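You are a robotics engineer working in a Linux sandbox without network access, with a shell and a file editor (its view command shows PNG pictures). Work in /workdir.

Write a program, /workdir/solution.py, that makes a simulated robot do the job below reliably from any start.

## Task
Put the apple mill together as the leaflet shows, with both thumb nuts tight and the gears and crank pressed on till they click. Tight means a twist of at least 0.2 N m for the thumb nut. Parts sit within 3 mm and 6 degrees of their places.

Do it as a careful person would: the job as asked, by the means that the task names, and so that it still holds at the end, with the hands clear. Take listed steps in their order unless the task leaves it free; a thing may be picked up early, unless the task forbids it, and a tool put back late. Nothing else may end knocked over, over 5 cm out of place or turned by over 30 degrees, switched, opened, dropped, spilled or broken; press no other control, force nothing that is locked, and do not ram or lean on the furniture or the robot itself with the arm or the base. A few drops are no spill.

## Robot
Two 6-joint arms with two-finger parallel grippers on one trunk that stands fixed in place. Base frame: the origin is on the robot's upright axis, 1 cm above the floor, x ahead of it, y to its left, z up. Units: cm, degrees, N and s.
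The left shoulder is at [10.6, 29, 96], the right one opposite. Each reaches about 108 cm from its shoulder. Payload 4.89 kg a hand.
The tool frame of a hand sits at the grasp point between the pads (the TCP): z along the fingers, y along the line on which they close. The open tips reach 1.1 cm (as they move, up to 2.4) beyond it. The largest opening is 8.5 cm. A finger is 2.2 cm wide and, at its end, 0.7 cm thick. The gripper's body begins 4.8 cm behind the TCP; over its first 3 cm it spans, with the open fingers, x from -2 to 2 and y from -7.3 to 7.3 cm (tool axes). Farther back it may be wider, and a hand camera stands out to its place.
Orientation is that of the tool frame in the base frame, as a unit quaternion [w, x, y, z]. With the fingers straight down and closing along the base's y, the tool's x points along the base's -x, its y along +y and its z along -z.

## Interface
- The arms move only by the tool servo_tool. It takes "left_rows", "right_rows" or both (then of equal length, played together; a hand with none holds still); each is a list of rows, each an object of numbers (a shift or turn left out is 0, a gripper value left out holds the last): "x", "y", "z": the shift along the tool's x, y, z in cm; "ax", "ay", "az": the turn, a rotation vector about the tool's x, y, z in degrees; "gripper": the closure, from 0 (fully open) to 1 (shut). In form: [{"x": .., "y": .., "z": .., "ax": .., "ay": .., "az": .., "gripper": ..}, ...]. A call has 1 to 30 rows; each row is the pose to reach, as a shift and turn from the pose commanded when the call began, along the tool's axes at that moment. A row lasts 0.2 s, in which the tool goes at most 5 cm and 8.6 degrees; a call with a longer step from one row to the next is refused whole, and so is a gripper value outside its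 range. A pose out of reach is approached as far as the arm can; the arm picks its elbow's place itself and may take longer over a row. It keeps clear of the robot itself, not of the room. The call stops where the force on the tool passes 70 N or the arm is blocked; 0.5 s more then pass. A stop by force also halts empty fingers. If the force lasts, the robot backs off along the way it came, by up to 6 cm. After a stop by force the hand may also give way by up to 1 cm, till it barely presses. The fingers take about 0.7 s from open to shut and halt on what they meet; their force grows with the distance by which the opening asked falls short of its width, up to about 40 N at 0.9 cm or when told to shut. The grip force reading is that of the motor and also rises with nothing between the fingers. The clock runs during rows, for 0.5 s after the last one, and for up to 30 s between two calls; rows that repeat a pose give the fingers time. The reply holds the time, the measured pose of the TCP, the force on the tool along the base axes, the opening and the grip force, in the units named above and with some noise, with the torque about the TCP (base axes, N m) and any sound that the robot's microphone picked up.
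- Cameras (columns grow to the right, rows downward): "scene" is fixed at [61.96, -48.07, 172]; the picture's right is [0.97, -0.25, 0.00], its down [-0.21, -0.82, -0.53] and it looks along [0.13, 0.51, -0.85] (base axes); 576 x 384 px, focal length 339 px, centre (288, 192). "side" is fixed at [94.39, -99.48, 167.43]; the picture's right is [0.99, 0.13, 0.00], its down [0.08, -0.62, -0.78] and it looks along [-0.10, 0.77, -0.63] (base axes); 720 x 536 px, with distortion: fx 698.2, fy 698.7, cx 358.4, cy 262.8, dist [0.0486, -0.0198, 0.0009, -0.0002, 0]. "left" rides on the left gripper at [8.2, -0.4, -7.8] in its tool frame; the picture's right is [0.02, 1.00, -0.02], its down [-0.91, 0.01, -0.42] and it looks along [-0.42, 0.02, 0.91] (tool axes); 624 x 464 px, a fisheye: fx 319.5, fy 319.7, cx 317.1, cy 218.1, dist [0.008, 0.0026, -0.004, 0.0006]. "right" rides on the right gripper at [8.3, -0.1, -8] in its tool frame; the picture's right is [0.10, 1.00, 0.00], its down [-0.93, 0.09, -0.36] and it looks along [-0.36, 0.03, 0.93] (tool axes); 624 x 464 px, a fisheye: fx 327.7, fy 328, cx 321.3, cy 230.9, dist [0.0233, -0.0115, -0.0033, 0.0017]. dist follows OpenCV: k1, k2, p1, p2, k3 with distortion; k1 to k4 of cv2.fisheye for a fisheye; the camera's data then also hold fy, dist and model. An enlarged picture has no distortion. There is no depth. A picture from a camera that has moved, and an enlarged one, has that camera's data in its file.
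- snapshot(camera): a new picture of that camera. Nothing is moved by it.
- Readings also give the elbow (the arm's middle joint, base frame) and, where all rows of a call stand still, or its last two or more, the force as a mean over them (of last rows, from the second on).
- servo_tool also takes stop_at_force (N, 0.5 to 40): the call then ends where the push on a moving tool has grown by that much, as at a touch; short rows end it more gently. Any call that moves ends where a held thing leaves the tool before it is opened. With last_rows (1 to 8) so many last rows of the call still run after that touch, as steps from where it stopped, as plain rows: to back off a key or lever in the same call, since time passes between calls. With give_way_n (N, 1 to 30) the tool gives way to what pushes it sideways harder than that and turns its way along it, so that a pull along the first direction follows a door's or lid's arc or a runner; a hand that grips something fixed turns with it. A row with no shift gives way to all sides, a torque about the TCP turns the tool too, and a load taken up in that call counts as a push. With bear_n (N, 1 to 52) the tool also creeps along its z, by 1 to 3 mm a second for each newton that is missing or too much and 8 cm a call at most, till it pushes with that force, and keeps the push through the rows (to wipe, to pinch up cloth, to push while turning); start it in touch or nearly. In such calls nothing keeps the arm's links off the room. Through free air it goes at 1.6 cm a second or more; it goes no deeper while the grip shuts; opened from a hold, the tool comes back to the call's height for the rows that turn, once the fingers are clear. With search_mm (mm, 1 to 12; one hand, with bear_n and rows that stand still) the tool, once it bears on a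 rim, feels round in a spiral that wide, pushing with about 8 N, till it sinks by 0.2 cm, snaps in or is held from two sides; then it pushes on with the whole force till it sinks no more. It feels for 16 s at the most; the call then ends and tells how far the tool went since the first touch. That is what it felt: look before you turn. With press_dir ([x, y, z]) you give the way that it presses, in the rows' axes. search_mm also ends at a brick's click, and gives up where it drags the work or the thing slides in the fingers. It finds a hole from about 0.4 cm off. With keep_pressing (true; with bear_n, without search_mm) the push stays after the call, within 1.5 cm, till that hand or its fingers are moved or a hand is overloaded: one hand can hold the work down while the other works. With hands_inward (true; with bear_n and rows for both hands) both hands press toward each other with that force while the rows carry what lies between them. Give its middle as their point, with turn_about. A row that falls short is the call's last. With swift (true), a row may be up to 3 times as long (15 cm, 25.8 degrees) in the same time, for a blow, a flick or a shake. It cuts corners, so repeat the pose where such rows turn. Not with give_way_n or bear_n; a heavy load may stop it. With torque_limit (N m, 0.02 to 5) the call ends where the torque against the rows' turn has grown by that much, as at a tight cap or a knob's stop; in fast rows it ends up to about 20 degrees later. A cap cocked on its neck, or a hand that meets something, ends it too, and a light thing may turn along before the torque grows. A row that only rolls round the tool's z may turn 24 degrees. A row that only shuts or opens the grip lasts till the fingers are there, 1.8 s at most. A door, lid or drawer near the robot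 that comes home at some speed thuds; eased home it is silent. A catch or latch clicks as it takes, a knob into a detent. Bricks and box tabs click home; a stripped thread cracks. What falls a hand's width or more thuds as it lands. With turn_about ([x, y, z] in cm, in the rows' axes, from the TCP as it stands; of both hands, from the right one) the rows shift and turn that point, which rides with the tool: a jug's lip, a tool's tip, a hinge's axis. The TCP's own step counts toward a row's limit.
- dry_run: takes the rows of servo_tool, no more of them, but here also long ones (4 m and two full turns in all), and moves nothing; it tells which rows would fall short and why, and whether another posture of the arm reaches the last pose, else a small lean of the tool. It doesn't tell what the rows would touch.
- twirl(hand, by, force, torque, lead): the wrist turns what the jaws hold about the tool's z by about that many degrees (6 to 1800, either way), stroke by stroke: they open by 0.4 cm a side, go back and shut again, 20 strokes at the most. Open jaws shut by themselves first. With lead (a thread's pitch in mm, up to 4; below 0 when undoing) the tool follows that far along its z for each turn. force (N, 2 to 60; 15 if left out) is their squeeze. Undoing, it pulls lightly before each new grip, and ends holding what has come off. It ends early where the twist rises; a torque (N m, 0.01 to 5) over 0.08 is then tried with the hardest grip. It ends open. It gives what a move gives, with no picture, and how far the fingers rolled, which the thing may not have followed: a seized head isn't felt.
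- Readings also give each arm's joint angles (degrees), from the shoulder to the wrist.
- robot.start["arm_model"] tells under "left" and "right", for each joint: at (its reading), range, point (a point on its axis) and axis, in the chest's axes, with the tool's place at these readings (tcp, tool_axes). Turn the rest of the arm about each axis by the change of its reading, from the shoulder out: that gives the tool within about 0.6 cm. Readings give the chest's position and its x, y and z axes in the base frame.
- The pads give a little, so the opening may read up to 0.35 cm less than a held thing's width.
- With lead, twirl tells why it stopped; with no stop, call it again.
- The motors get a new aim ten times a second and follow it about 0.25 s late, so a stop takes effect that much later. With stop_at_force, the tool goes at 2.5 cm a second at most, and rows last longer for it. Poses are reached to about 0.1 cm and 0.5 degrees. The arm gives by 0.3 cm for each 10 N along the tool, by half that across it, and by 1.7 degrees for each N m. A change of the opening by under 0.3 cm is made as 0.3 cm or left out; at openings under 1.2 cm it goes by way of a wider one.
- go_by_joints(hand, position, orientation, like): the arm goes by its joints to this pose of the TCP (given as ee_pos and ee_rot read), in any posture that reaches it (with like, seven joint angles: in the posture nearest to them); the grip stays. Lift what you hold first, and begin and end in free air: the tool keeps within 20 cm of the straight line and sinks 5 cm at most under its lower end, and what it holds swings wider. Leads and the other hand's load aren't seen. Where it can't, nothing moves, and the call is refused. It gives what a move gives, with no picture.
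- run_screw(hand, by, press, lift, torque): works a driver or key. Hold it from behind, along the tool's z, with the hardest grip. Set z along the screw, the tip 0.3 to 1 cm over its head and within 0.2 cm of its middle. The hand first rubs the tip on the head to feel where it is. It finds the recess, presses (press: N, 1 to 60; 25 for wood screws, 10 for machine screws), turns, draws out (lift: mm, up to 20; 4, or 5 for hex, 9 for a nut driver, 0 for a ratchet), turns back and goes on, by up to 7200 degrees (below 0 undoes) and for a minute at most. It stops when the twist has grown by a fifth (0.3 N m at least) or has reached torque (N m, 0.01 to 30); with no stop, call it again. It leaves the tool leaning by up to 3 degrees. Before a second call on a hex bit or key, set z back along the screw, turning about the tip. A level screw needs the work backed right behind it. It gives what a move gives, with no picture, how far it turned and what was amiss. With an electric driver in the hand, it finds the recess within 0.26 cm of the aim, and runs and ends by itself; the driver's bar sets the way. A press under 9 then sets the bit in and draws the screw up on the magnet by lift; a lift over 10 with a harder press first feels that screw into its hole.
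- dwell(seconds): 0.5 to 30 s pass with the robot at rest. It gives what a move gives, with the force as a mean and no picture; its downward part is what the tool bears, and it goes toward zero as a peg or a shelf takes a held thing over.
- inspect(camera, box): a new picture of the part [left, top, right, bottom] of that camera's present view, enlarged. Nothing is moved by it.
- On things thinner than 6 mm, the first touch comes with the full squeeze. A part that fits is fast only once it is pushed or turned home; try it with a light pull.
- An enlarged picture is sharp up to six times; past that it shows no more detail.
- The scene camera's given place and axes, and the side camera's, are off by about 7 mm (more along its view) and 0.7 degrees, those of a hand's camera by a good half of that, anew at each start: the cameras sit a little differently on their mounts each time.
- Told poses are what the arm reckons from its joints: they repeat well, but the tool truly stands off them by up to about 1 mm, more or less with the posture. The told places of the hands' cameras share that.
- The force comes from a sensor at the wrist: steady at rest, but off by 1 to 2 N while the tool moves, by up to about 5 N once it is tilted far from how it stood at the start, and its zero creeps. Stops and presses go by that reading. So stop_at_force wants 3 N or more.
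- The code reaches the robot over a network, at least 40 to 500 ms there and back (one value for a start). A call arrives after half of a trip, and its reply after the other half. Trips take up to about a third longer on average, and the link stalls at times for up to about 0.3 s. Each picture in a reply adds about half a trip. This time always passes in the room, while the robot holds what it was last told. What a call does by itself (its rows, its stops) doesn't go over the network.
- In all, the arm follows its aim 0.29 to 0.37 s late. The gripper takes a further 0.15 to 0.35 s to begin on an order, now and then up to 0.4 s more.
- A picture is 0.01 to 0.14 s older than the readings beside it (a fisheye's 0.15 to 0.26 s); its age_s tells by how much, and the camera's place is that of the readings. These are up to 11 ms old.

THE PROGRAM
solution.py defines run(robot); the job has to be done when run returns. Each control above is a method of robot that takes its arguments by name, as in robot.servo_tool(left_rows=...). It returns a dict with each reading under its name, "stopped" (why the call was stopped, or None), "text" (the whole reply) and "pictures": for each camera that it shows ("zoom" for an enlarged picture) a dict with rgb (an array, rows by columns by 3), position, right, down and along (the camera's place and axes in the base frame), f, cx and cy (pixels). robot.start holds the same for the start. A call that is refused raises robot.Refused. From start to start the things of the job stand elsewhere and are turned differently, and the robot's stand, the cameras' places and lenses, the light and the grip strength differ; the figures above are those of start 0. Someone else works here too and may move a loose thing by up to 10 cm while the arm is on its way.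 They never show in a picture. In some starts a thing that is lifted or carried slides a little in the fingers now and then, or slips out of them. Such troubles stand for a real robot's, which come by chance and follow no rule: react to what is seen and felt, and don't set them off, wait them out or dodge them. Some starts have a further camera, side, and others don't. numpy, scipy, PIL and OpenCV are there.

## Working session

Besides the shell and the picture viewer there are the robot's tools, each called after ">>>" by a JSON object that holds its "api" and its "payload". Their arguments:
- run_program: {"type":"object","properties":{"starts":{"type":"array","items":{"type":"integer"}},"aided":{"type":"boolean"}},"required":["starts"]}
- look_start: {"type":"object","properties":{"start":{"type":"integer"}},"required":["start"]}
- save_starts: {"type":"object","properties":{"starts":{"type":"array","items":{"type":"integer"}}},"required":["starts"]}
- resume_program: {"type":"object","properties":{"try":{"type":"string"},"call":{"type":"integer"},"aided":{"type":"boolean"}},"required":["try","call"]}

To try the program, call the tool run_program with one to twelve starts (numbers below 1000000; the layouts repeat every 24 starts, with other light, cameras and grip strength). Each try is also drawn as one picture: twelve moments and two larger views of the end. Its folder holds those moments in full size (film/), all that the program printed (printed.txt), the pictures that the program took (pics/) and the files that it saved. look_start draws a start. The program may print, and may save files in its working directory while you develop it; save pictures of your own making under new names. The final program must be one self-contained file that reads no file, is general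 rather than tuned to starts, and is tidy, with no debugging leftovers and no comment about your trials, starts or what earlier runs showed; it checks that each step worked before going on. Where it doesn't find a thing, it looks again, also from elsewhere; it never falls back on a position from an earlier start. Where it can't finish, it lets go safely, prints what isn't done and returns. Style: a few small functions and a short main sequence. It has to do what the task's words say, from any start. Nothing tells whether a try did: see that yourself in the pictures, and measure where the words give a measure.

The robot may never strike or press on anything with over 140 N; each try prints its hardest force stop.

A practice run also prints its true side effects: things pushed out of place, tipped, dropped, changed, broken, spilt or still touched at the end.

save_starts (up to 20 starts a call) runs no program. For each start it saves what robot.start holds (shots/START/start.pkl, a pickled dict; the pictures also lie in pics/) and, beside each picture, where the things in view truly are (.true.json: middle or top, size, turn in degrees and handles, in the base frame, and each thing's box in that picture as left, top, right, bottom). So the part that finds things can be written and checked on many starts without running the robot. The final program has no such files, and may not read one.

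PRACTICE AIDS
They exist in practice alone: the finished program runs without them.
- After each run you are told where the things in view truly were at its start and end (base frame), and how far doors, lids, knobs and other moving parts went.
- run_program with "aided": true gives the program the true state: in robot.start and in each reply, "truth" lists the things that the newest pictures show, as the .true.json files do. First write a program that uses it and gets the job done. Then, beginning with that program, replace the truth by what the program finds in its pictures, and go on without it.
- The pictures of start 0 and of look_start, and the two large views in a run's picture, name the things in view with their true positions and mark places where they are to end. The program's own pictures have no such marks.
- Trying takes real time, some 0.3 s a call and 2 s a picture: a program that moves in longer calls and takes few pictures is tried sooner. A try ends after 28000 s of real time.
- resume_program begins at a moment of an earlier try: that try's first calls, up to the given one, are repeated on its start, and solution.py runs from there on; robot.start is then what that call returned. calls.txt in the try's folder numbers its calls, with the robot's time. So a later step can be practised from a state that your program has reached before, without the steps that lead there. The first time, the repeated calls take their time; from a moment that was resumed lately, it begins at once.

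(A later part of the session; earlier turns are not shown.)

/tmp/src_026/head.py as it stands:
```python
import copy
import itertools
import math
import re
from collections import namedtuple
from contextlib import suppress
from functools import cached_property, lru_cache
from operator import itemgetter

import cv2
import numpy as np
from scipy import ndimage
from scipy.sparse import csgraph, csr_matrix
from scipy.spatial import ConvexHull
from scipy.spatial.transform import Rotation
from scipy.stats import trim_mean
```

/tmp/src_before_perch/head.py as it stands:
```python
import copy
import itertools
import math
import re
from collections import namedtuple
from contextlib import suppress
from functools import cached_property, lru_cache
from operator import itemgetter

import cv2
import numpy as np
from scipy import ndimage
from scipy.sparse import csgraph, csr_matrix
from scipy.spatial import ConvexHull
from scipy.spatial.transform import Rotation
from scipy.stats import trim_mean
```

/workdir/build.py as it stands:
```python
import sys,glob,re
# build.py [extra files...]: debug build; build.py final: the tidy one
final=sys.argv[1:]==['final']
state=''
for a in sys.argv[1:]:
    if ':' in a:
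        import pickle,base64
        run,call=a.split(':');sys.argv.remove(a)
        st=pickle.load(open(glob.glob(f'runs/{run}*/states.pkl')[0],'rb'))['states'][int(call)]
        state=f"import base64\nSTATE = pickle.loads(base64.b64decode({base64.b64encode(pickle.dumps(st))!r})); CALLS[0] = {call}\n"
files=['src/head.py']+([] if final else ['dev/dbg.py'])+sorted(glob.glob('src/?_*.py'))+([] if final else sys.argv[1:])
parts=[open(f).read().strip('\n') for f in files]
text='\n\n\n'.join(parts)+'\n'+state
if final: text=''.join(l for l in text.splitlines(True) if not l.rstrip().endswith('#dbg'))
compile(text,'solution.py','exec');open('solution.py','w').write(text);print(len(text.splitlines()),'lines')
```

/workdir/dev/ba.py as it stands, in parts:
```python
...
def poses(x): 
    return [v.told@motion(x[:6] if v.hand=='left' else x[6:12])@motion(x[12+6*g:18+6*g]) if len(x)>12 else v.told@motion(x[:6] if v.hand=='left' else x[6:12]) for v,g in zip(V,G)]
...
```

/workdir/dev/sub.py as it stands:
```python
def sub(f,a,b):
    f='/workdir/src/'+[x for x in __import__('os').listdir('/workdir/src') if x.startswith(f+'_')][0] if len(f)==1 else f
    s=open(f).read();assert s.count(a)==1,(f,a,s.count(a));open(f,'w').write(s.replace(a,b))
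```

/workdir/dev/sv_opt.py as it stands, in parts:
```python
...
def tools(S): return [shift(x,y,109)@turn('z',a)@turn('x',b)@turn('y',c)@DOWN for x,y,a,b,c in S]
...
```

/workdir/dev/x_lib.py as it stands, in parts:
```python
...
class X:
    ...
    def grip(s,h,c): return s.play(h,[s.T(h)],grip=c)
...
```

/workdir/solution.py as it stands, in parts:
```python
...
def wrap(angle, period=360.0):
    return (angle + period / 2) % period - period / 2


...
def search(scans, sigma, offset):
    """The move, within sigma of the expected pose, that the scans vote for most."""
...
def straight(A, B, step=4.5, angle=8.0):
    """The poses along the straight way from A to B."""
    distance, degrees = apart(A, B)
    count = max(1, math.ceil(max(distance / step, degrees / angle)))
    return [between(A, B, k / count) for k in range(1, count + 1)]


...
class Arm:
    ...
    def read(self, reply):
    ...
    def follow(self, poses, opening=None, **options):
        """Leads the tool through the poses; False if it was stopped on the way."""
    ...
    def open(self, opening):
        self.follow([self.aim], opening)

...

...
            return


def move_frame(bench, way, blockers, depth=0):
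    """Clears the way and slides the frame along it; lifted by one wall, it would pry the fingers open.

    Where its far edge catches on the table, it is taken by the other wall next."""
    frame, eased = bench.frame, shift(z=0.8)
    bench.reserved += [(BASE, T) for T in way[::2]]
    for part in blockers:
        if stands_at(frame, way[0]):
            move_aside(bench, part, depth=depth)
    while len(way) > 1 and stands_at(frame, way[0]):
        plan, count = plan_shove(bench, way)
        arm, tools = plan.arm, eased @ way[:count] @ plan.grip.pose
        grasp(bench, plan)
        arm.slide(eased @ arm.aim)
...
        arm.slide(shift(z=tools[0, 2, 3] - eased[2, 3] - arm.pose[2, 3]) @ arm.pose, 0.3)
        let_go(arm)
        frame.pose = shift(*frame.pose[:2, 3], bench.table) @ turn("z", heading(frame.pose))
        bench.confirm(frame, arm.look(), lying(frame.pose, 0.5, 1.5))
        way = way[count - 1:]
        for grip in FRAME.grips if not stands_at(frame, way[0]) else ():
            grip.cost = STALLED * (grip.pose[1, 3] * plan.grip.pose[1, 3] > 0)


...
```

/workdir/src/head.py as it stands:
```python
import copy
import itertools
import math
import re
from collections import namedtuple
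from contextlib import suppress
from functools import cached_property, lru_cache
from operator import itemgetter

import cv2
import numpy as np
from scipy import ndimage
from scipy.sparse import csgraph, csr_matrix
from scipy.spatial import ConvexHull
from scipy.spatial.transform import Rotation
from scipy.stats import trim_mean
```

```bash
cd /workdir && python3 - <<'EOF'
exec(open('dev/sub.py').read())
sub('i', '''        arm.follow([T for A, B in zip([arm.aim, *tools[1:]], tools[1:]) for T in straight(A, B, 0.5, 2.6)], stop_at_force=40)
''', '''        shove(arm, [T for A, B in zip([arm.aim, *tools[1:]], tools[1:]) for T in straight(A, B, 0.5, 2.6)])
''')
sub('i', '''def move_frame(bench, way, blockers, depth=0):
''', '''def shove(arm, poses):
    """Leads the frame through the poses till it sticks, or its wall has slid and twisted in the fingers."""
    for k in range(0, len(poses), 30):
        is_stuck = not arm.follow(poses[k:k + 30], stop_at_force=40)
        if is_stuck or arm.opening > arm.load.grip.width + 0.4 and arm.force[2] > -5:
            return


def move_frame(bench, way, blockers, depth=0):
''')
EOF
grep -n "FRAME = " -A12 src/b_parts.py | head -30; python3 build.py final; python3 -m pyflakes solution.py 2>&1 | head; python3 - <<'EOF'
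import ast,re,collections
src=open('/workdir/solution.py').read();t=ast.parse(src)
names=collections.Counter(n.id for n in ast.walk(t) if isinstance(n,ast.Name) and isinstance(n.ctx,ast.Load))
names+=collections.Counter(n.attr for n in ast.walk(t) if isinstance(n,ast.Attribute) and isinstance(n.ctx,ast.Load))
for n in ast.walk(t):
    if isinstance(n,(ast.FunctionDef,ast.ClassDef)) and not names[n.name]: print('unused def',n.name)
    if isinstance(n,ast.Name) and isinstance(n.ctx,ast.Store) and not names[n.id] and n.id!='_': print('unused name',n.id,n.lineno)
    if isinstance(n,ast.Attribute) and isinstance(n.ctx,ast.Store) and not names[n.attr]: print('unused attr',n.attr,n.lineno)
    if isinstance(n,(ast.Import,ast.ImportFrom)):
        for a in n.names:
            if not names[a.asname or a.name]: print('unused import',a.name)
print(max(map(len,src.splitlines())), sum(len(l)>125 for l in src.splitlines()))
print([l for l in src.splitlines() if re.search(r'\b(log|dbg|trace|checkpoint|truth|pickle|open\()',l) and 'arm.open' not in l])
EOF
```

```text
2014 lines
python3.13: No module named pyflakes
unused def wrap
unused def run
unused def __init__
unused def __init__
unused def __init__
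unused def __init__
unused def __init__
unused def __init__
unused def __init__
unused def __init__
unused def __init__
unused def __init__
unused def __init__
unused def __init__
136 9
['        return np.log(cv2.GaussianBlur(np.float32(self.rgb), (0, 0), 0.7) + 40)', '    def open(self, opening):']
```

```bash
cd /workdir && cat src/b_parts.py; head -5 solution.py
```

```text
# ---------------------------------------------------------------- the parts and how to hold them

WIDEST, PAD, ROUGH = 8.53, 2.2, 6


def tip_reach(opening):
    """How far the finger tips stand out beyond the TCP."""
    return 1.1 + 5.7 * (math.sqrt(1 - ((opening / 2 - 0.52) / 5.7) ** 2) - 0.756)


class Grip:
    """The tool's pose in the part's frame, the width between the pads, and how much less good this grip is.

    A rough grip serves to shift a part on the table or to turn it over, but not to fit it."""

    def __init__(self, pose, width, cost):
        self.pose, self.width, self.cost, self.rough = pose, width, cost, cost == ROUGH


def pinches(site, width, tilts, cost=0.0):
    """Grips whose pads reach down to the site and close along its y, leaning about that line."""
    grips = []
    for tilt in tilts:
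        corner = -np.sign(tilt) * PAD / 2
        T = site @ DOWN @ shift(corner * max(-1, 1 - abs(tilt) / 45)) @ turn("y", tilt)
        T = T @ shift(-corner, 0, -tip_reach(width))
        grips += [Grip(T @ turn("z", flip), width, cost) for flip in (0, 180)]
    return grips


def turns(axis, count):
    return [turn(axis, 360 * k / count) for k in range(count)]


class Kind:
    """A sort of part: `alike` are the turns that leave it as it is, `stances` the ways it is laid on the table,
    `falls` the other ways in which it can come to rest, and `close_up` the shape to measure it by in the hand."""

    def __init__(self, name, shape, alike=turns("z", 2), stances=(np.eye(4),), grips=(), count=1, falls=(), close_up=None):
        self.name, self.shape, self.stances, self.grips, self.count = name, shape, list(stances), grips, count
        self.alike, self.close_up = np.array(alike), close_up or shape
        self.falls = [shift(z=-apply(T, shape.corners)[:, 2].min()) @ T for T in falls]

    def period(self, stance):
        """The least turn on the table after which it looks the same."""
        return 360 / sum((stance @ self.alike @ inv(stance))[:, 2, 2] > 0.999)


TILTS, STEEP_TILTS, SLANTS = range(-50, 51, 10), range(-60, 61, 10), (-50, -35, 35, 50)
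ACROSS, ON_SIDE, ON_END = turn("z", 90), turn("x", 90), turn("y", 90)
WALL, WALL_TOP, AXLE, AXLE_HEIGHT, HOPPER_HEIGHT = 7.1, 12.15, 2.9, 11.47, 14.48


def frame():
    """Its label faces -y; the rollers lie along y."""
    wall = span(0.9, WALL)
    half = [box(span(2.25), wall, (1.8, WALL_TOP)), box((5.87, 11), span(4.85), (1.45, 1.8))]
    half += placed(shift(0, WALL), lathe((WALL_TOP, 0.4), (14.15, 0.4), (14.3, 0.3)))
    for s in SIDES:
        for x0, x1, top in ((2.25, 3.55, 10.87), (3.55, 6.07, WALL_TOP), (6.07, 7.13, 8.05), (7.13, 8.2, WALL_TOP)):
            half.append(box((s * x0, s * x1), wall, (1.8, top)))
        half.append(box((s * 6.07, s * 7.13), (6.65, 8), (8.05, WALL_TOP)))
        half += placed(shift(s * 4.8, WALL), lathe((WALL_TOP, 0.28), (12.55, 0.28), (12.98, 0.15)))
    base = [box(span(11), y, z) for y, z in (((-12, 9.5), (0, 1.45)), ((-12, -4.85), (1.45, 1.8)),
                                             ((4.85, 9.5), (1.45, 1.8)))]
    label = apply(shift(y=-8.02) @ turn("x", 90), box(span(3.53), (3.5, 5.37), (0, 0)).low)
    grips = [g for s in SIDES for g in pinches(shift(0, s * WALL, 9.9), 1.8, range(-30, 31, 15), max(s, 0))]
    return Kind("frame", Shape(twice(half) + base, loop(label, 0.4)), [np.eye(4)], grips=grips)


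def dish():
    def outline(inset):
        corners = [np.array([5.05 * sx, 4.05 * sy, 0]) + circle(0.7 - inset, 8)[(2 * k + n) % 8]
                   for k, (sx, sy) in enumerate(((1, 1), (-1, 1), (-1, -1), (1, -1))) for n in range(3)]
        return np.array(corners)

    outer, inner = outline(0), outline(0.28)
    walls = [prism(np.array([outer[k - 1], outer[k], inner[k], inner[k - 1]])[:, :2], (0.3, 4.45)) for k in range(12)]
    grips = [g for y in (-1.5, 0, 1.5) for g in pinches(shift(5.61, y, 2.2) @ ACROSS, 0.28, TILTS, abs(y) / 3)]
    grips += pinches(shift(0, 4.61, 2.2), 0.28, TILTS)
    return Kind("pulp dish", Shape(walls + [prism(outer[:, :2], (0, 0.3))]), grips=grips, falls=[ON_SIDE, ON_END])


def roller(name, *tip, count=1):
    """It lies along y, with its long end toward -y."""
    profile = [(-9.65, 0.6), (-6.1, 0.6), (-6.1, 0.73), (-5.86, 1.0), (-4.17, 1.0), (-4.17, 2.68)]
    profile += [(-z, radius) for z, radius in profile[:0:-1]] + list(tip)
    grips = [g for tilt in TILTS for g in pinches(ACROSS @ turn("y", tilt) @ shift(z=(tilt / 80) ** 2 - 1.2), 5.3, [0])]
    stances = [shift(z=height) for height in (4.0, 2.68)]
    return Kind(name, Shape(placed(turn("x", 90), lathe(*profile))), turns("y", 48), stances, grips, count)


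def board():
    """In the hand it is seen edge on, so there its corners count for more than their length."""
    thick = span(0.5)
    solids = [box(thick, span(6.59), (0, 4.05)), box(thick, span(6), (4.05, 7.82)), box(span(0.9), span(4), (0, 0.6))]
    solids += twice([box(thick, (3.1, 6), (7.82, 8.65))])
    corners = [line((-0.4, s * y, z), (0.4, s * y, z), 0.08) for s in SIDES
               for y, z in ((6.59, 0), (6.59, 4.05), (6, 4.05), (6, 8.65), (3.1, 8.65), (3.1, 7.82))]
    grips = [g for tilt in TILTS for g in pinches(shift(z=5.7 + (tilt / 50) ** 2) @ ACROSS, 1.0, [tilt])]
    for s, tilt in itertools.product(SIDES, (42, 50)):
        grips += pinches(shift(0.5, 4.55 * s, 7.85) @ turn("y", tilt), 2.9, [0], ROUGH)
    grips += pinches(shift(-0.3, 0, 3.91) @ ON_END @ ACROSS, 7.8, (-35, 0, 35), ROUGH)
    return Kind("scraper board", Shape(solids), grips=grips, count=2, falls=[turn("y", 92.8)], close_up=Shape(solids, corners))


def bar():
    holes = [ring((x, 0, z), 0.33 if x else 0.44, 0.2) for x in (-4.8, 0, 4.8) for z in (0, 1.2)]
    over = shift(z=1.2) @ turn("x", 180)
    grips = [g for x in (0, -3, 3) for g in pinches(shift(x, 0, 0.22), 1.7, STEEP_TILTS, abs(x))]
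    grips += [g for x in (-5.5, 0, 5.5) for yaw in (-20, 20)
              for g in pinches(shift(x, 0, 0.22) @ turn("z", yaw), 2.1, SLANTS, ROUGH)]
    grips += pinches(shift(0, -0.63, 0.6) @ inv(ON_SIDE), 1.2, SLANTS, ROUGH)
    alike = [T @ side for T in turns("z", 2) for side in (np.eye(4), over)]
    shape = Shape([box(span(7.8), span(0.85), (0, 1.2))], holes)
    return Kind("bearing bar", shape, alike, grips=grips, count=2, falls=[ON_SIDE, ON_END])


def nut():
    shape = Shape(lathe((0, 0.76), (0.8, 0.76), (0.8, 1.42), (2, 1.42)), [ring(z * UP, 0.42, 0.15) for z in (0, 2)], 0.2)
    grips = [g for tilt in TILTS for g in pinches(shift(z=0.6 - abs(tilt) / 130), 2.8, [tilt])]
    grips += [g for tilt in (45, 125, 135, 145) for g in pinches(shift(-0.3, 0, 0.92) @ turn("y", tilt), 2.8, [0], ROUGH)]
    return Kind("thumb nut", shape, turns("z", 24), grips=grips, count=2, falls=[DOWN, ON_END, turn("y", 50.5)])


def gear(name, teeth, root, pitch, tip, bore):
    """Its hub points along z."""
    flank = [(root - 0.1, 0.33), (pitch, 0.27), (tip, 0.09)]
    tooth = prism([(x, -y) for x, y in flank] + flank[::-1], (0, 1.4))
    solids = lathe((0, root), (1.4, root), (1.4, 1.2), (2.8, 1.2)) + [placed(T, [tooth])[0] for T in turns("z", teeth)]
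    shape = Shape(solids, [ring(z * UP, bore, 0.15) for z in (0, 2.8)], 0.3)
    half_pitch = turn("z", 180 / teeth)
    flat = apply(half_pitch, shape.corners)[:, 0].max()
    grips = pinches(shift(z=1.55), 2.4, STEEP_TILTS)
    for tilt in (115, 125, 135, 145):
        grips += pinches(shift(z=0.7) @ half_pitch @ turn("y", tilt) @ shift(z=-1), 2 * flat, [0], ROUGH)
    leaning = turn("y", 180 - math.degrees(math.atan2(1.4, flat - 1.2)))
    return Kind(name, shape, turns("z", teeth), grips=grips, falls=[T @ half_pitch for T in (DOWN, ON_END, leaning)])


def crank():
    """Its hub stands on z, and its arm points along -y."""
    handle = placed(shift(y=-6.15), lathe((0.65, 0.69), (1.95, 1.1), (5.17, 1.1), (5.67, 0.79)))
    shape = Shape(lathe((0, 1.3), (2.2, 1.3)) + [box(span(0.78), (-6.87, -1.1), (0.01, 0.65))] + handle,
                  [ring(z * UP, 0.61, 0.15) for z in (0, 2.2)], 0.3)
    stances = [shift(z=1.3) @ turn("x", 1.9) @ turn("y", 90 * s) for s in SIDES] + [np.eye(4)]
    grips = [g for tilt in range(-90, 91, 15) for g in pinches(shift(0.5 * np.sign(tilt), 0, 0.8), 2.6, [tilt])]
    grips += pinches(shift(z=0.3) @ ACROSS, 2.6, range(-30, 61, 15))
    for s, roll in itertools.product(SIDES, (-15, 0, 15)):
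        site = shift(0, -6.15, 3.6) @ turn("z", roll) @ turn("y", 90 * s) @ shift(z=abs(roll) / 75 - 0.5)
        grips += pinches(site, 2.2, range(-45, 46, 15), ROUGH)
    grips += [g for s in SIDES for g in pinches(shift(z=1.1) @ turn("y", 90 * s) @ shift(z=-0.8) @ ACROSS, 2.2, STEEP_TILTS, 1)]
    return Kind("crank", shape, [np.eye(4)], stances, grips)


def hopper():
    def corner(z):
        share = max(0, z - 2.3) / 6.2
        return 6 + 3 * share, 5 + 1.8 * share

    def side(z):
        x, y = corner(z)
        return np.array([(-x, y, z), (x, y, z), (x - 0.63, y - 0.62, z), (0.63 - x, y - 0.62, z)])

    def end(z, start=-99, stop=99):
        x, y = corner(z)
        return np.array([(x, max(start, -y), z), (x, min(stop, y), z),
                         (x - 0.63, min(stop, y - 0.62), z), (x - 0.63, max(start, 0.62 - y), z)])

    half = [Solid(side(0), side(2.3)), Solid(side(2.3), side(8.5)), Solid(end(0), end(2.3)), Solid(end(2.3), end(7.7)),
            Solid(end(7.7, stop=-1.25), end(8.5, stop=-1.25)), Solid(end(7.7, 1.25), end(8.5, 1.25)),
            box((6, 6.85), span(3), (1.2, 1.92))]
    grips = pinches(shift(0, 5.7, 5.8) @ turn("x", -16.2), 0.6, range(-40, 41, 10))
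    grips += pinches(shift(7.1, 0, 5.2) @ ACROSS @ turn("x", 25.8), 0.57, range(-20, 21, 10), 0.5)
    return Kind("hopper", Shape(twice(half)), grips=grips, falls=[turn("x", 78), turn("y", 73.6)])


def guard():
    wide = span(1.2)
    solids = [box(span(10.2), wide, (0.5, 2.2)), box(span(7.7), wide, (0, 0.5))] + twice([box((8.73, 10.2), wide, (0, 0.5))])
    grips = [g for x in (0, -4, 4) for g in pinches(shift(x, 0, 0.3), 2.4, TILTS, abs(x) / 2)]
    grips += pinches(shift(0, -0.9, 1.1) @ inv(ON_SIDE), 2.2, SLANTS, ROUGH) + pinches(shift(z=1.9) @ DOWN, 2.4, SLANTS, ROUGH)
    return Kind("finger guard", Shape(solids), grips=grips, falls=[ON_SIDE, ON_END, DOWN])


def rest():
    spans = ((-7, -5.2, 4.08), (-5.2, -3.8, 3.4), (-3.8, 3.8, 4.08), (3.8, 5.2, 3.4), (5.2, 7, 4.08))
    wall = [box((x0, x1), (6.5, 7.7), (0.45, top)) for x0, x1, top in spans]
    return Kind("roller rest", Shape([box(span(7), span(8), (0, 0.45))] + twice(wall)))


def crate():
    mouth = box(span(12.2), span(8.2), (6.4, 6.4)).low
    return Kind("apple crate", Shape([box(span(12.9), span(8.9), (0, 6.4))], loop(mouth, 0.8), 0.8))


FRAME, DISH, BOARD, BAR, NUT, CRANK, HOPPER, GUARD = frame(), dish(), board(), bar(), nut(), crank(), hopper(), guard()
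ROLLER = roller("roller", (9.65, 0.6), count=2)
LONG_ROLLER = roller("long roller", (12.8, 0.6), (13.1, 0.43))
SHORT_ROLLER = roller("short roller", (8.15, 0.6), (8.15, 0.45), (10.5, 0.45), (10.8, 0.3))
SMALL_GEAR, LARGE_GEAR = gear("small gear", 12, 2.0, 2.49, 2.83, 0.47), gear("large gear", 16, 2.81, 3.33, 3.67, 0.63)
ROLLERS, GEARS = (LONG_ROLLER, SHORT_ROLLER), (SMALL_GEAR, LARGE_GEAR)
PARTS = (DISH, *ROLLERS, BOARD, BAR, NUT, *GEARS, CRANK, HOPPER, GUARD)
REST, CRATE = rest(), crate()
TABLE = Kind("table", Shape([box(span(36), span(70), (-0.01, 0))], step=1.5))
LEAFLET = Kind("leaflet", Shape([Solid(box((0, 19.3), span(21), (0, 0)).low, box((15.3, 16), span(21), (26.5, 26.5)).low)]))
import copy
import itertools
import math
import re
from collections import namedtuple
```

```bash
cd /workdir && grep -n "def wrap" -A4 src/*.py; grep -n "wrap(" -r src dev/*.py | head; grep -n "def shove" -A8 src/i_steps.py; grep -n "the job" -B2 -A3 solution.py | head; grep -c '"""' src/head.py
```

```text
src/a_geometry.py:58:def wrap(angle, period=360.0):
src/a_geometry.py-59-    return (angle + period / 2) % period - period / 2
src/a_geometry.py-60-
src/a_geometry.py-61-
src/a_geometry.py-62-DOWN = turn("y", 180)
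src/a_geometry.py:58:def wrap(angle, period=360.0):
130:def shove(arm, poses):
131-    """Leads the frame through the poses till it sticks, or its wall has slid and twisted in the fingers."""
132-    for k in range(0, len(poses), 30):
133-        is_stuck = not arm.follow(poses[k:k + 30], stop_at_force=40)
134-        if is_stuck or arm.opening > arm.load.grip.width + 0.4 and arm.force[2] > -5:
135-            return
136-
137-
138-def move_frame(bench, way, blockers, depth=0):
1954-
1955-
1956:# ---------------------------------------------------------------- the job
1957-
1958-def seats(bench):
1959-    """The leaflet's steps in their order; each is worked out when its turn has come."""
0
```

```bash
cd /workdir && python3 - <<'EOF'
exec(open('dev/sub.py').read())
sub('a', '''def wrap(angle, period=360.0):
    return (angle + period / 2) % period - period / 2


''', '')
s=open('src/head.py').read()
doc='''"""Puts the apple mill together in the order of its leaflet.

The hand cameras find the parts, by fitting a model of each to the edges in their pictures. The frame is slid to
where both arms can work on it. Each part is then taken, measured in the fingers, lined up by sight, led in by
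touch and checked. After a mishap the table is looked over again and the step is tried anew.

Units are cm, degrees and N; a pose is a 4 x 4 matrix.
"""

'''
open('src/head.py','w').write(doc+s)
EOF
python3 build.py final && head -40 solution.py && python3 -c "import solution" && grep -n "#" solution.py | grep -v "# ------" | cut -c1-190; cat dev/judge.py | head -60
```

```text
2019 lines
"""Puts the apple mill together in the order of its leaflet.

The hand cameras find the parts, by fitting a model of each to the edges in their pictures. The frame is slid to
where both arms can work on it. Each part is then taken, measured in the fingers, lined up by sight, led in by
touch and checked. After a mishap the table is looked over again and the step is tried anew.

Units are cm, degrees and N; a pose is a 4 x 4 matrix.
"""

import copy
import itertools
import math
import re
from collections import namedtuple
from contextlib import suppress
from functools import cached_property, lru_cache
from operator import itemgetter

import cv2
import numpy as np
from scipy import ndimage
from scipy.sparse import csgraph, csr_matrix
from scipy.spatial import ConvexHull
from scipy.spatial.transform import Rotation
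from scipy.stats import trim_mean


# ---------------------------------------------------------------- poses and solids

UP = np.array([0.0, 0.0, 1.0])
inv = np.linalg.inv
norm = np.linalg.norm
first = itemgetter(0)


def pose(axes=np.eye(3), place=(0, 0, 0)):
    T = np.eye(4)
    T[:3, :3], T[:3, 3] = axes, place
    return T

88:# A convex solid between two outlines; `cone` is (foot, head, foot radius, head radius) if it is round.
576:# A fitted pose, the share of its edges that the pictures bear out, their number, and the weight of the fit.
674:# For each link, the balls (x, y, z, radius) that cover it.
1044:# Tool poses of the right arm, mirrored for the left: x, y, and turns about z, x and y.
1293:STOPOVER, STALLED = 7.0, 20.0  # The costs of putting a part down on its way, and of a grip that got the frame stuck.
1295:# One arm takes a part at `start` and brings it to `end`; `direct` is False if that is only a stopover.
1299:# Poses that will do for a part, the way by which it leaves them, the hands that may be used,
1300:# how far it is turned on there, and whether it takes a firm grip.
1303:# The room that the mill takes up while it is built, and the room that the hands need round it.
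1744:HELD_BY_WALL = (DISH, HOPPER)  # These would tilt if the hand bore on them to feel round.
1747:# The kind of part, where it goes on the frame, and the way out from there. So far along that way it is
1748:# well clear of the frame (entry), about to touch it (hover), and as far in as it goes freely (stop).
# judge.py RUN...: each part's true offset from its seat, from the last truths in the shots (aided runs), or from pasted text on stdin
import sys,re,glob,pickle,numpy as np
def seatmid():
    return {'pulp dish':[(0,0,3.675)],'long roller':[(2.9,-1.6,11.47)],'short roller':[(-2.9,-.55,11.47)],'scraper board':[(6.6,0,12.375),(-6.6,0,12.375)],'bearing bar':[(0,7.1,12.75),(0,-7.1,12.75)],
    'thumb nut':[(0,7.1,14.35),(0,-7.1,14.35)],'hopper':[(0,0,18.75)],'finger guard':[(0,0,22.8)],'large gear':[(2.9,-9.55,11.47)],'small gear':[(-2.9,-9.55,11.47)],'crank':[(2.9,-13.9,8.47)]}
for l in sys.stdin:
    T=[(m[1],np.array(eval(m[2])),float(m[3])) for m in re.finditer(r'([a-z][a-z ]+) middle (\[.*?\]), turned (-?[\d.]+)',l)]
    if not T: continue
    _,c,y=T[0];a=np.radians(y);R=np.array([[np.cos(a),-np.sin(a),0],[np.sin(a),np.cos(a),0],[0,0,1]]);out=[]
    for n,p,yaw in T[1:]:
        if n in seatmid():
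            q=(p-c)@R+(0,-1.25,7.15);e=min((q-s for s in seatmid()[n]),key=np.linalg.norm);out.append((round(float(np.linalg.norm(e)),2),n,e.round(2).tolist(),round((yaw-y+90)%180-90)))
    print(l.split(':')[0],len(out),sorted(out)[::-1][:3],'turn',max(abs(o[3]) for o in out if 'nut' not in o[1] and 'gear' not in o[1]))
```

>>> {"api": "run_program", "payload": {"starts": [12,13,14,15,16,17]}}

```text
start 12: the program ran to its end; ended at 1735 s after 660 calls; force stops 0; side effects: none; picture: runs/040_start12/film.png
truly, at the start (base frame, cm): mill frame middle [82.3, 10.1, 81.0], turned -81.0 degrees; pulp dish middle [73.0, 30.3, 76.1], turned -75.0 degrees; long roller middle [90.2, 47.0, 77.8], turned 110.0 degrees; short roller middle [92.3, 38.1, 77.8], turned 110.0 degrees; scraper board middle [64.9, 39.6, 78.2], turned -92.0 degrees; bearing bar middle [74.5, -39.3, 74.4], turned -100.0 degrees; scraper board middle [62.3, 45.0, 78.2], turned -81.0 degrees; bearing bar middle [98.4, -39.9, 74.4], turned -98.0 degrees; hopper middle [93.4, -12.0, 78.1], turned 9.0 degrees; finger guard middle [94.0, 30.0, 74.9], turned 6.0 degrees; large gear middle [85.3, -32.7, 75.2], turned 90.0 degrees; small gear middle [99.9, 7.1, 75.2], turned -77.0 degrees; crank middle [74.3, -23.4, 75.0], turned 24.0 degrees; thumb nut middle [63.8, 1.4, 74.8], turned 54.0 degrees; thumb nut middle [75.6, -6.1, 74.8], turned 70.0 degrees
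truly, at the end (base frame, cm): mill frame middle [75.8, 18.1, 81.0], turned -33.0 degrees; pulp dish middle [76.5, 19.0, 77.5], turned -33.0 degrees; long roller middle [78.0, 16.2, 85.3], turned -34.0 degrees; short roller middle [73.8, 20.3, 85.3], turned -33.0 degrees; scraper board middle [82.0, 15.5, 86.2], turned -33.0 degrees; bearing bar middle [80.4, 25.1, 86.6], turned -33.0 degrees; scraper board middle [71.0, 22.7, 86.2], turned -33.0 degrees; bearing bar middle [72.6, 13.2, 86.6], turned 147.0 degrees; hopper middle [76.5, 19.1, 92.6], turned -33.0 degrees; finger guard middle [94.0, 30.0, 74.9], turned 6.0 degrees; large gear middle [73.7, 9.6, 85.3], turned -34.0 degrees; small gear middle [68.9, 12.7, 85.3], turned 147.0 degrees; crank middle [71.3, 5.9, 82.3], turned -34.0 degrees; thumb nut middle [80.4, 25.1, 88.2], turned 28.0 degrees; thumb nut middle [72.6, 13.2, 88.2], turned 37.0 degrees
Mishap: the bearing bar is not where it was.
Mishap: there is no way to move the finger guard.
Mishap: there is no way to move the finger guard.
Mishap: there is no way to move the finger guard.
Mishap: there is no way to move the finger guard.
Mishap: there is no way to move the finger guard.
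Mishap: there is no way to move the finger guard.
Mishap: there is no way to move the finger guard.
Mishap: there is no way to move the finger guard.
Not fitted: finger guard.

start 13: the program ran to its end; ended at 1378 s after 428 calls; force stops 0; side effects: none; picture: runs/040_start13/film.png
truly, at the start (base frame, cm): mill frame middle [95.0, -30.4, 81.6], turned 90.0 degrees; pulp dish middle [77.9, -8.6, 76.7], turned -88.0 degrees; long roller middle [83.8, -56.7, 78.5], turned -89.0 degrees; short roller middle [84.7, -47.6, 78.5], turned -89.0 degrees; scraper board middle [80.7, 4.6, 78.8], turned -87.0 degrees; bearing bar middle [87.8, -78.1, 75.1], turned 129.0 degrees; scraper board middle [84.5, 11.0, 78.8], turned -91.0 degrees; bearing bar middle [69.7, -74.9, 75.1], turned -93.0 degrees; hopper middle [103.3, -0.4, 78.7], turned -144.0 degrees; finger guard middle [94.5, 16.9, 75.6], turned -37.0 degrees; large gear middle [69.2, -26.7, 75.9], turned -172.0 degrees; small gear middle [64.4, -51.8, 75.9], turned -80.0 degrees; crank middle [94.2, -67.7, 75.7], turned 2.0 degrees; thumb nut middle [74.7, -19.0, 75.5], turned -122.0 degrees; thumb nut middle [59.5, -70.9, 75.5], turned 154.0 degrees
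truly, at the end (base frame, cm): mill frame middle [77.0, -26.6, 81.6], turned -4.0 degrees; pulp dish middle [77.1, -25.4, 78.1], turned 176.0 degrees; long roller middle [79.8, -27.1, 86.0], turned -4.0 degrees; short roller middle [74.1, -25.8, 86.0], turned -3.0 degrees; scraper board middle [83.6, -25.7, 86.8], turned -4.0 degrees; bearing bar middle [76.7, -32.4, 87.2], turned 176.0 degrees; scraper board middle [70.5, -24.9, 86.8], turned 177.0 degrees; bearing bar middle [77.5, -18.2, 87.2], turned 177.0 degrees; hopper middle [77.1, -25.4, 93.2], turned 177.0 degrees; finger guard middle [77.2, -25.4, 97.3], turned -3.0 degrees; large gear middle [79.3, -35.0, 86.0], turned 176.0 degrees; small gear middle [73.6, -34.8, 86.0], turned 177.0 degrees; crank middle [79.1, -39.3, 83.0], turned -4.0 degrees; thumb nut middle [77.5, -18.2, 88.8], turned 35.0 degrees; thumb nut middle [76.6, -32.4, 88.8], turned 157.0 degrees
The mill is put together.

start 14: the program ran to its end; ended at 1766 s after 664 calls; force stops 0; side effects: none; picture: runs/040_start14/film.png
truly, at the start (base frame, cm): mill frame middle [87.1, 0.0, 81.4], turned -94.0 degrees; pulp dish middle [68.7, 16.2, 76.5], turned -67.0 degrees; long roller middle [94.6, 24.6, 78.3], turned 15.0 degrees; short roller middle [85.6, 23.4, 78.3], turned 15.0 degrees; scraper board middle [72.3, 29.0, 78.6], turned -70.0 degrees; bearing bar middle [87.4, -38.4, 74.9], turned 21.0 degrees; scraper board middle [71.9, 34.2, 78.6], turned -88.0 degrees; bearing bar middle [73.1, -47.6, 74.9], turned 179.0 degrees; hopper middle [93.4, -25.2, 78.5], turned 169.0 degrees; finger guard middle [74.9, 46.4, 75.4], turned -9.0 degrees; large gear middle [106.1, -38.4, 75.7], turned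 4.0 degrees; small gear middle [75.7, -31.4, 75.7], turned -35.0 degrees; crank middle [75.1, -23.4, 75.5], turned -149.0 degrees; thumb nut middle [76.7, 17.6, 75.3], turned 43.0 degrees; thumb nut middle [64.8, -9.1, 75.3], turned 49.0 degrees; roller rest middle [89.9, 25.1, 76.4], turned 15.0 degrees
truly, at the end (base frame, cm): mill frame middle [74.5, -5.5, 81.4], turned -9.0 degrees; pulp dish middle [74.7, -4.3, 77.9], turned 171.0 degrees; long roller middle [77.3, -6.3, 85.7], turned -9.0 degrees; short roller middle [71.7, -4.3, 85.7], turned -9.0 degrees; scraper board middle [81.2, -5.3, 86.6], turned -9.0 degrees; bearing bar middle [75.8, 2.8, 87.0], turned -9.0 degrees; scraper board middle [68.1, -3.2, 86.6], turned -9.0 degrees; bearing bar middle [73.6, -11.2, 87.0], turned 171.0 degrees; hopper middle [74.7, -4.2, 93.0], turned 171.0 degrees; finger guard middle [74.7, -4.1, 97.1], turned -9.0 degrees; large gear middle [76.1, -14.1, 85.7], turned 171.0 degrees; small gear middle [70.3, -13.3, 85.7], turned 171.0 degrees; crank middle [75.5, -18.5, 82.7], turned -9.0 degrees; thumb nut middle [73.5, -11.3, 88.6], turned 40.0 degrees
Mishap: the frame is not where it was.
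Mishap: the fingers missed the thumb nut.
Mishap: the thumb nut slipped out of the fingers.
Mishap: the thumb nut slipped out of the fingers.
The mill is put together.

start 15: the program ran to its end; ended at 1786 s after 675 calls; force stops 0; side effects: none; picture: runs/040_start15/film.png
truly, at the start (base frame, cm): mill frame middle [81.5, 6.0, 82.0], turned -83.0 degrees; pulp dish middle [65.6, 24.7, 77.1], turned 11.0 degrees; long roller middle [88.7, 33.6, 78.9], turned 1.0 degrees; short roller middle [79.6, 34.6, 78.9], turned 1.0 degrees; scraper board middle [68.0, 33.9, 79.2], turned -69.0 degrees; bearing bar middle [81.8, -37.4, 75.5], turned 98.0 degrees; scraper board middle [63.0, 42.2, 79.2], turned -100.0 degrees; bearing bar middle [87.7, -42.3, 75.5], turned -93.0 degrees; hopper middle [95.4, -11.7, 79.1], turned 17.0 degrees; finger guard middle [90.6, 53.4, 76.0], turned -145.0 degrees; large gear middle [74.6, -27.5, 76.3], turned 121.0 degrees; small gear middle [102.4, -40.7, 76.3], turned -95.0 degrees; crank middle [68.3, -14.5, 76.1], turned 173.0 degrees; thumb nut middle [64.6, -3.0, 75.9], turned 21.0 degrees
truly, at the end (base frame, cm): mill frame middle [71.8, 9.0, 82.0], turned 8.0 degrees; pulp dish middle [71.6, 10.3, 78.5], turned -172.0 degrees; long roller middle [74.7, 9.1, 86.3], turned 8.0 degrees; short roller middle [68.8, 9.2, 86.3], turned 8.0 degrees; scraper board middle [65.1, 9.3, 87.2], turned 8.0 degrees; bearing bar middle [70.6, 17.3, 87.6], turned 8.0 degrees; scraper board middle [78.1, 11.3, 87.2], turned 8.0 degrees; bearing bar middle [72.6, 3.3, 87.6], turned -172.0 degrees; hopper middle [71.6, 10.3, 93.6], turned 9.0 degrees; finger guard middle [71.6, 10.4, 97.7], turned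 9.0 degrees; large gear middle [75.9, 1.3, 86.3], turned 8.0 degrees; small gear middle [70.1, 0.3, 86.3], turned -172.0 degrees; crank middle [76.6, -3.0, 83.3], turned 8.0 degrees; thumb nut middle [72.6, 3.3, 89.2], turned 144.0 degrees; thumb nut middle [70.6, 17.3, 89.2], turned 28.0 degrees
Mishap: the fingers missed the bearing bar.
Mishap: the thumb nut slipped out of the fingers.
Mishap: the finger guard doesn't go into its place.
The mill is put together.

start 16: the program ran to its end; ended at 1670 s after 507 calls; force stops 0; side effects: none; picture: runs/040_start16/film.png
truly, at the start (base frame, cm): mill frame middle [83.8, -2.4, 81.9], turned -6.0 degrees; pulp dish middle [63.1, 2.5, 77.0], turned -55.0 degrees; long roller middle [78.7, -30.9, 78.8], turned -90.0 degrees; short roller middle [79.8, -21.9, 78.8], turned -90.0 degrees; scraper board middle [66.5, 27.9, 79.1], turned -108.0 degrees; bearing bar middle [91.9, -37.6, 75.4], turned 20.0 degrees; scraper board middle [68.9, 34.2, 79.1], turned -92.0 degrees; bearing bar middle [62.5, -45.3, 75.4], turned 164.0 degrees; hopper middle [95.1, 22.7, 79.0], turned 87.0 degrees; finger guard middle [73.3, 42.1, 75.9], turned -178.0 degrees; large gear middle [58.5, -31.7, 76.2], turned 10.0 degrees; small gear middle [78.4, 22.7, 76.2], turned -98.0 degrees; crank middle [77.6, -41.6, 76.0], turned 152.0 degrees; thumb nut middle [63.6, -21.0, 75.8], turned -120.0 degrees; thumb nut middle [55.3, -18.0, 75.8], turned 163.0 degrees; roller rest middle [80.4, -26.6, 76.9], turned -90.0 degrees
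truly, at the end (base frame, cm): mill frame middle [66.8, -2.2, 81.9], turned -8.0 degrees; pulp dish middle [67.0, -1.0, 78.4], turned 172.0 degrees; long roller middle [69.6, -3.0, 86.3], turned -9.0 degrees; short roller middle [64.0, -1.1, 86.3], turned -8.0 degrees; scraper board middle [73.5, -2.0, 87.1], turned 172.0 degrees; bearing bar middle [68.0, 6.1, 87.6], turned -8.0 degrees; scraper board middle [60.4, -0.1, 87.1], turned -8.0 degrees; bearing bar middle [66.0, -8.0, 87.6], turned 172.0 degrees; hopper middle [67.0, -1.0, 93.5], turned -8.0 degrees; finger guard middle [67.0, -1.0, 97.6], turned 172.0 degrees; large gear middle [68.4, -10.8, 86.3], turned -9.0 degrees; small gear middle [62.7, -10.0, 86.3], turned 172.0 degrees; crank middle [67.7, -15.1, 83.3], turned -9.0 degrees; thumb nut middle [65.9, -8.0, 89.2], turned -141.0 degrees; thumb nut middle [68.0, 6.0, 89.2], turned 149.0 degrees
Mishap: the fingers missed the pulp dish.
Mishap: the scraper board slipped out of the fingers.
The mill is put together.

start 17: the program ran to its end; ended at 1495 s after 488 calls; force stops 0; side effects: none; picture: runs/040_start17/film.png
truly, at the start (base frame, cm): mill frame middle [80.8, -5.3, 80.3], turned -88.0 degrees; pulp dish middle [70.4, 12.6, 75.4], turned 3.0 degrees; long roller middle [85.8, -32.4, 77.2], turned -71.0 degrees; short roller middle [84.0, -23.5, 77.2], turned -71.0 degrees; scraper board middle [71.9, 22.9, 77.5], turned -70.0 degrees; bearing bar middle [93.8, -47.4, 73.8], turned 172.0 degrees; scraper board middle [70.1, 30.2, 77.5], turned -94.0 degrees; bearing bar middle [76.9, -52.9, 73.8], turned 169.0 degrees; hopper middle [96.5, 17.7, 77.4], turned 60.0 degrees; finger guard middle [94.9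, 37.0, 74.3], turned -173.0 degrees; large gear middle [65.7, -21.9, 74.6], turned -102.0 degrees; small gear middle [76.4, -42.9, 74.6], turned 171.0 degrees; crank middle [66.9, -33.5, 74.4], turned 68.0 degrees; thumb nut middle [64.1, -14.7, 74.2], turned 113.0 degrees; thumb nut middle [66.3, -3.1, 74.2], turned 109.0 degrees; roller rest middle [86.0, -27.7, 75.3], turned -71.0 degrees
truly, at the end (base frame, cm): mill frame middle [76.7, -0.9, 80.3], turned -35.0 degrees; pulp dish middle [77.4, 0.1, 76.8], turned -35.0 degrees; long roller middle [78.8, -2.9, 84.7], turned -35.0 degrees; short roller middle [74.8, 1.3, 84.7], turned -35.0 degrees; scraper board middle [82.8, -3.7, 85.5], turned -35.0 degrees; bearing bar middle [81.5, 5.9, 85.9], turned 145.0 degrees; scraper board middle [72.0, 4.0, 85.5], turned -35.0 degrees; bearing bar middle [73.3, -5.7, 85.9], turned 145.0 degrees; hopper middle [77.4, 0.2, 91.9], turned 145.0 degrees; finger guard middle [77.4, 0.3, 96.0], turned 145.0 degrees; large gear middle [74.3, -9.4, 84.7], turned -35.0 degrees; small gear middle [69.5, -6.0, 84.7], turned 145.0 degrees; crank middle [71.8, -12.9, 81.7], turned -35.0 degrees; thumb nut middle [81.5, 5.9, 87.5], turned 28.0 degrees; thumb nut middle [73.3, -5.7, 87.5], turned 8.0 degrees
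Mishap: the thumb nut slipped out of the fingers.
The mill is put together.
```

View /workdir/runs/040_start12/film.png

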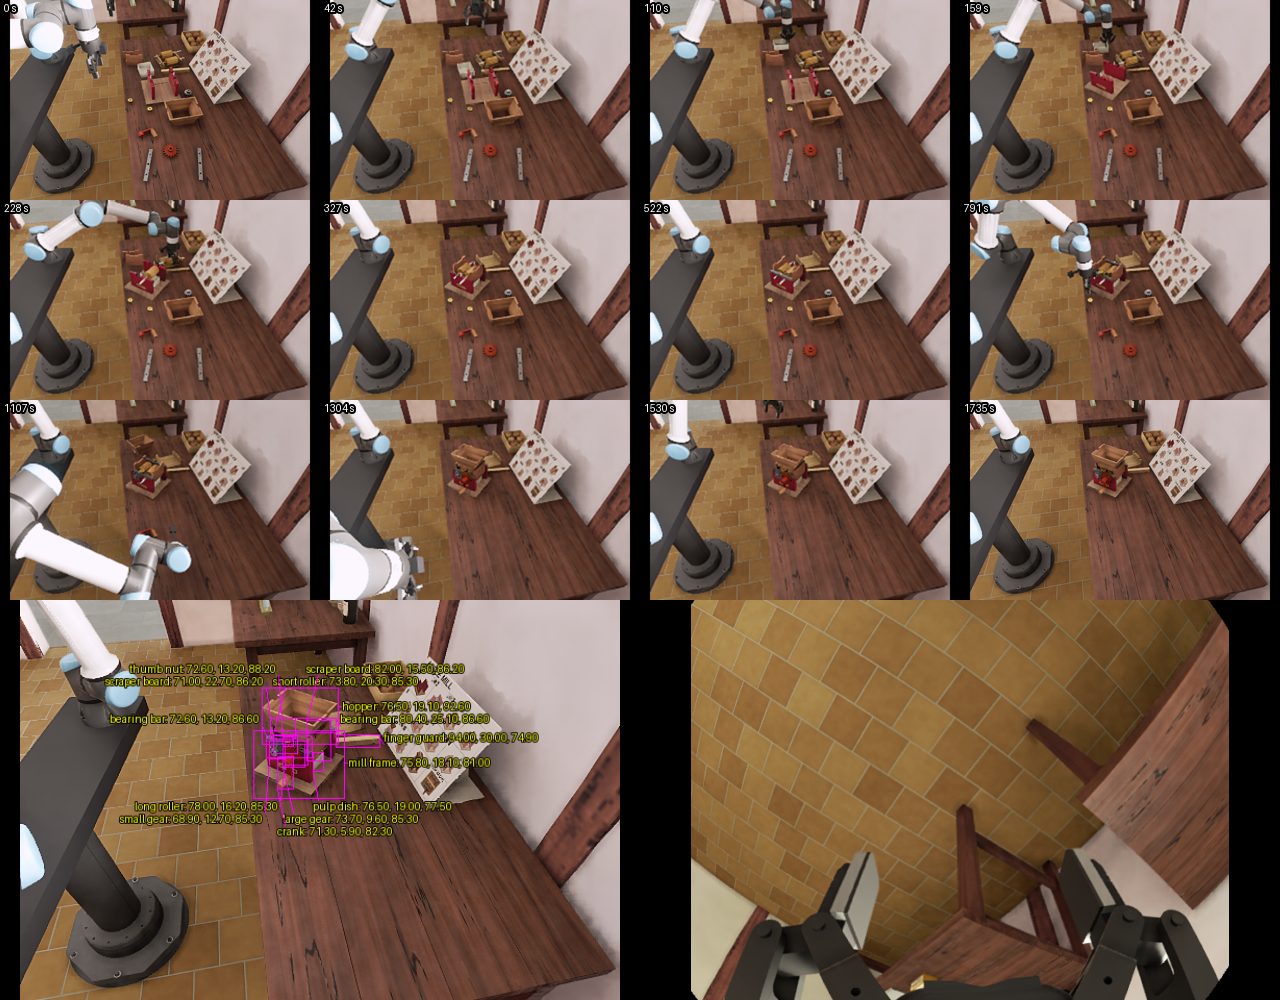

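```bash
cd /workdir && cat dev/pt.sh; ls dev; ls runs/040_start12 runs/040_start12/pics | head -20; tail -5 runs/040_start12/calls.txt | cut -c1-300; ls shots
```

```text
#!/bin/bash
# pt.sh "starts for core 1" "starts for core 2"
cd /workdir; export OMP_NUM_THREADS=1 OPENBLAS_NUM_THREADS=1
(timeout 570 python3 dev/plan_test.py $1 > /tmp/r0.txt 2>&1 & timeout 570 python3 dev/plan_test.py $2 > /tmp/r1.txt 2>&1; wait); cat /tmp/r0.txt /tmp/r1.txt
ba.py
br.sh
ctx.sh
dbg.py
drop.py
drop2.py
exp_small.py
fails.py
find_test.py
gripcheck.py
inhand.py
inhand2.py
inhand3.py
judge.py
lasttruth.py
leaf_1.pkl
leaf_10.pkl
leaf_3.pkl
leaf_4.pkl
leaf_7.pkl
leaf_8.pkl
leaflet.png
lg.sh
lib.py
m1.py
m2.py
m3.py
notwirl.py
only_frame.py
perch_test.py
plan_test.py
pm.py
poses.pkl
pp.sh
pt.sh
resume.py
run_a.py
run_b.py
run_survey.py
see.py
slip.py
slips.py
sub.py
surveys.py
sv.py
sv_opt.py
tables.pkl
topple.py
tr.py
tv.py
wrap.py
x_lib.py
runs/040_start12:
calls.txt
film
film.png
pics
printed.txt
solution.py

runs/040_start12/pics:
000_left.json
000_left.png
000_right.json
000_right.png
000_scene.json
000_scene.png
000_side.json
000_side.png
001_left.json
001_left.png
002_right.json
656 1725.0 s servo_tool
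657 1725.0 s snapshot
658 1728.8 s servo_tool
659 1728.9 s snapshot
660 1735.2 s servo_tool
0
1
10
11
2
24
25
26
27
28
29
3
30
31
32
33
34
35
4
48
49
5
50
51
52
53
54
55
6
7
8
9
```

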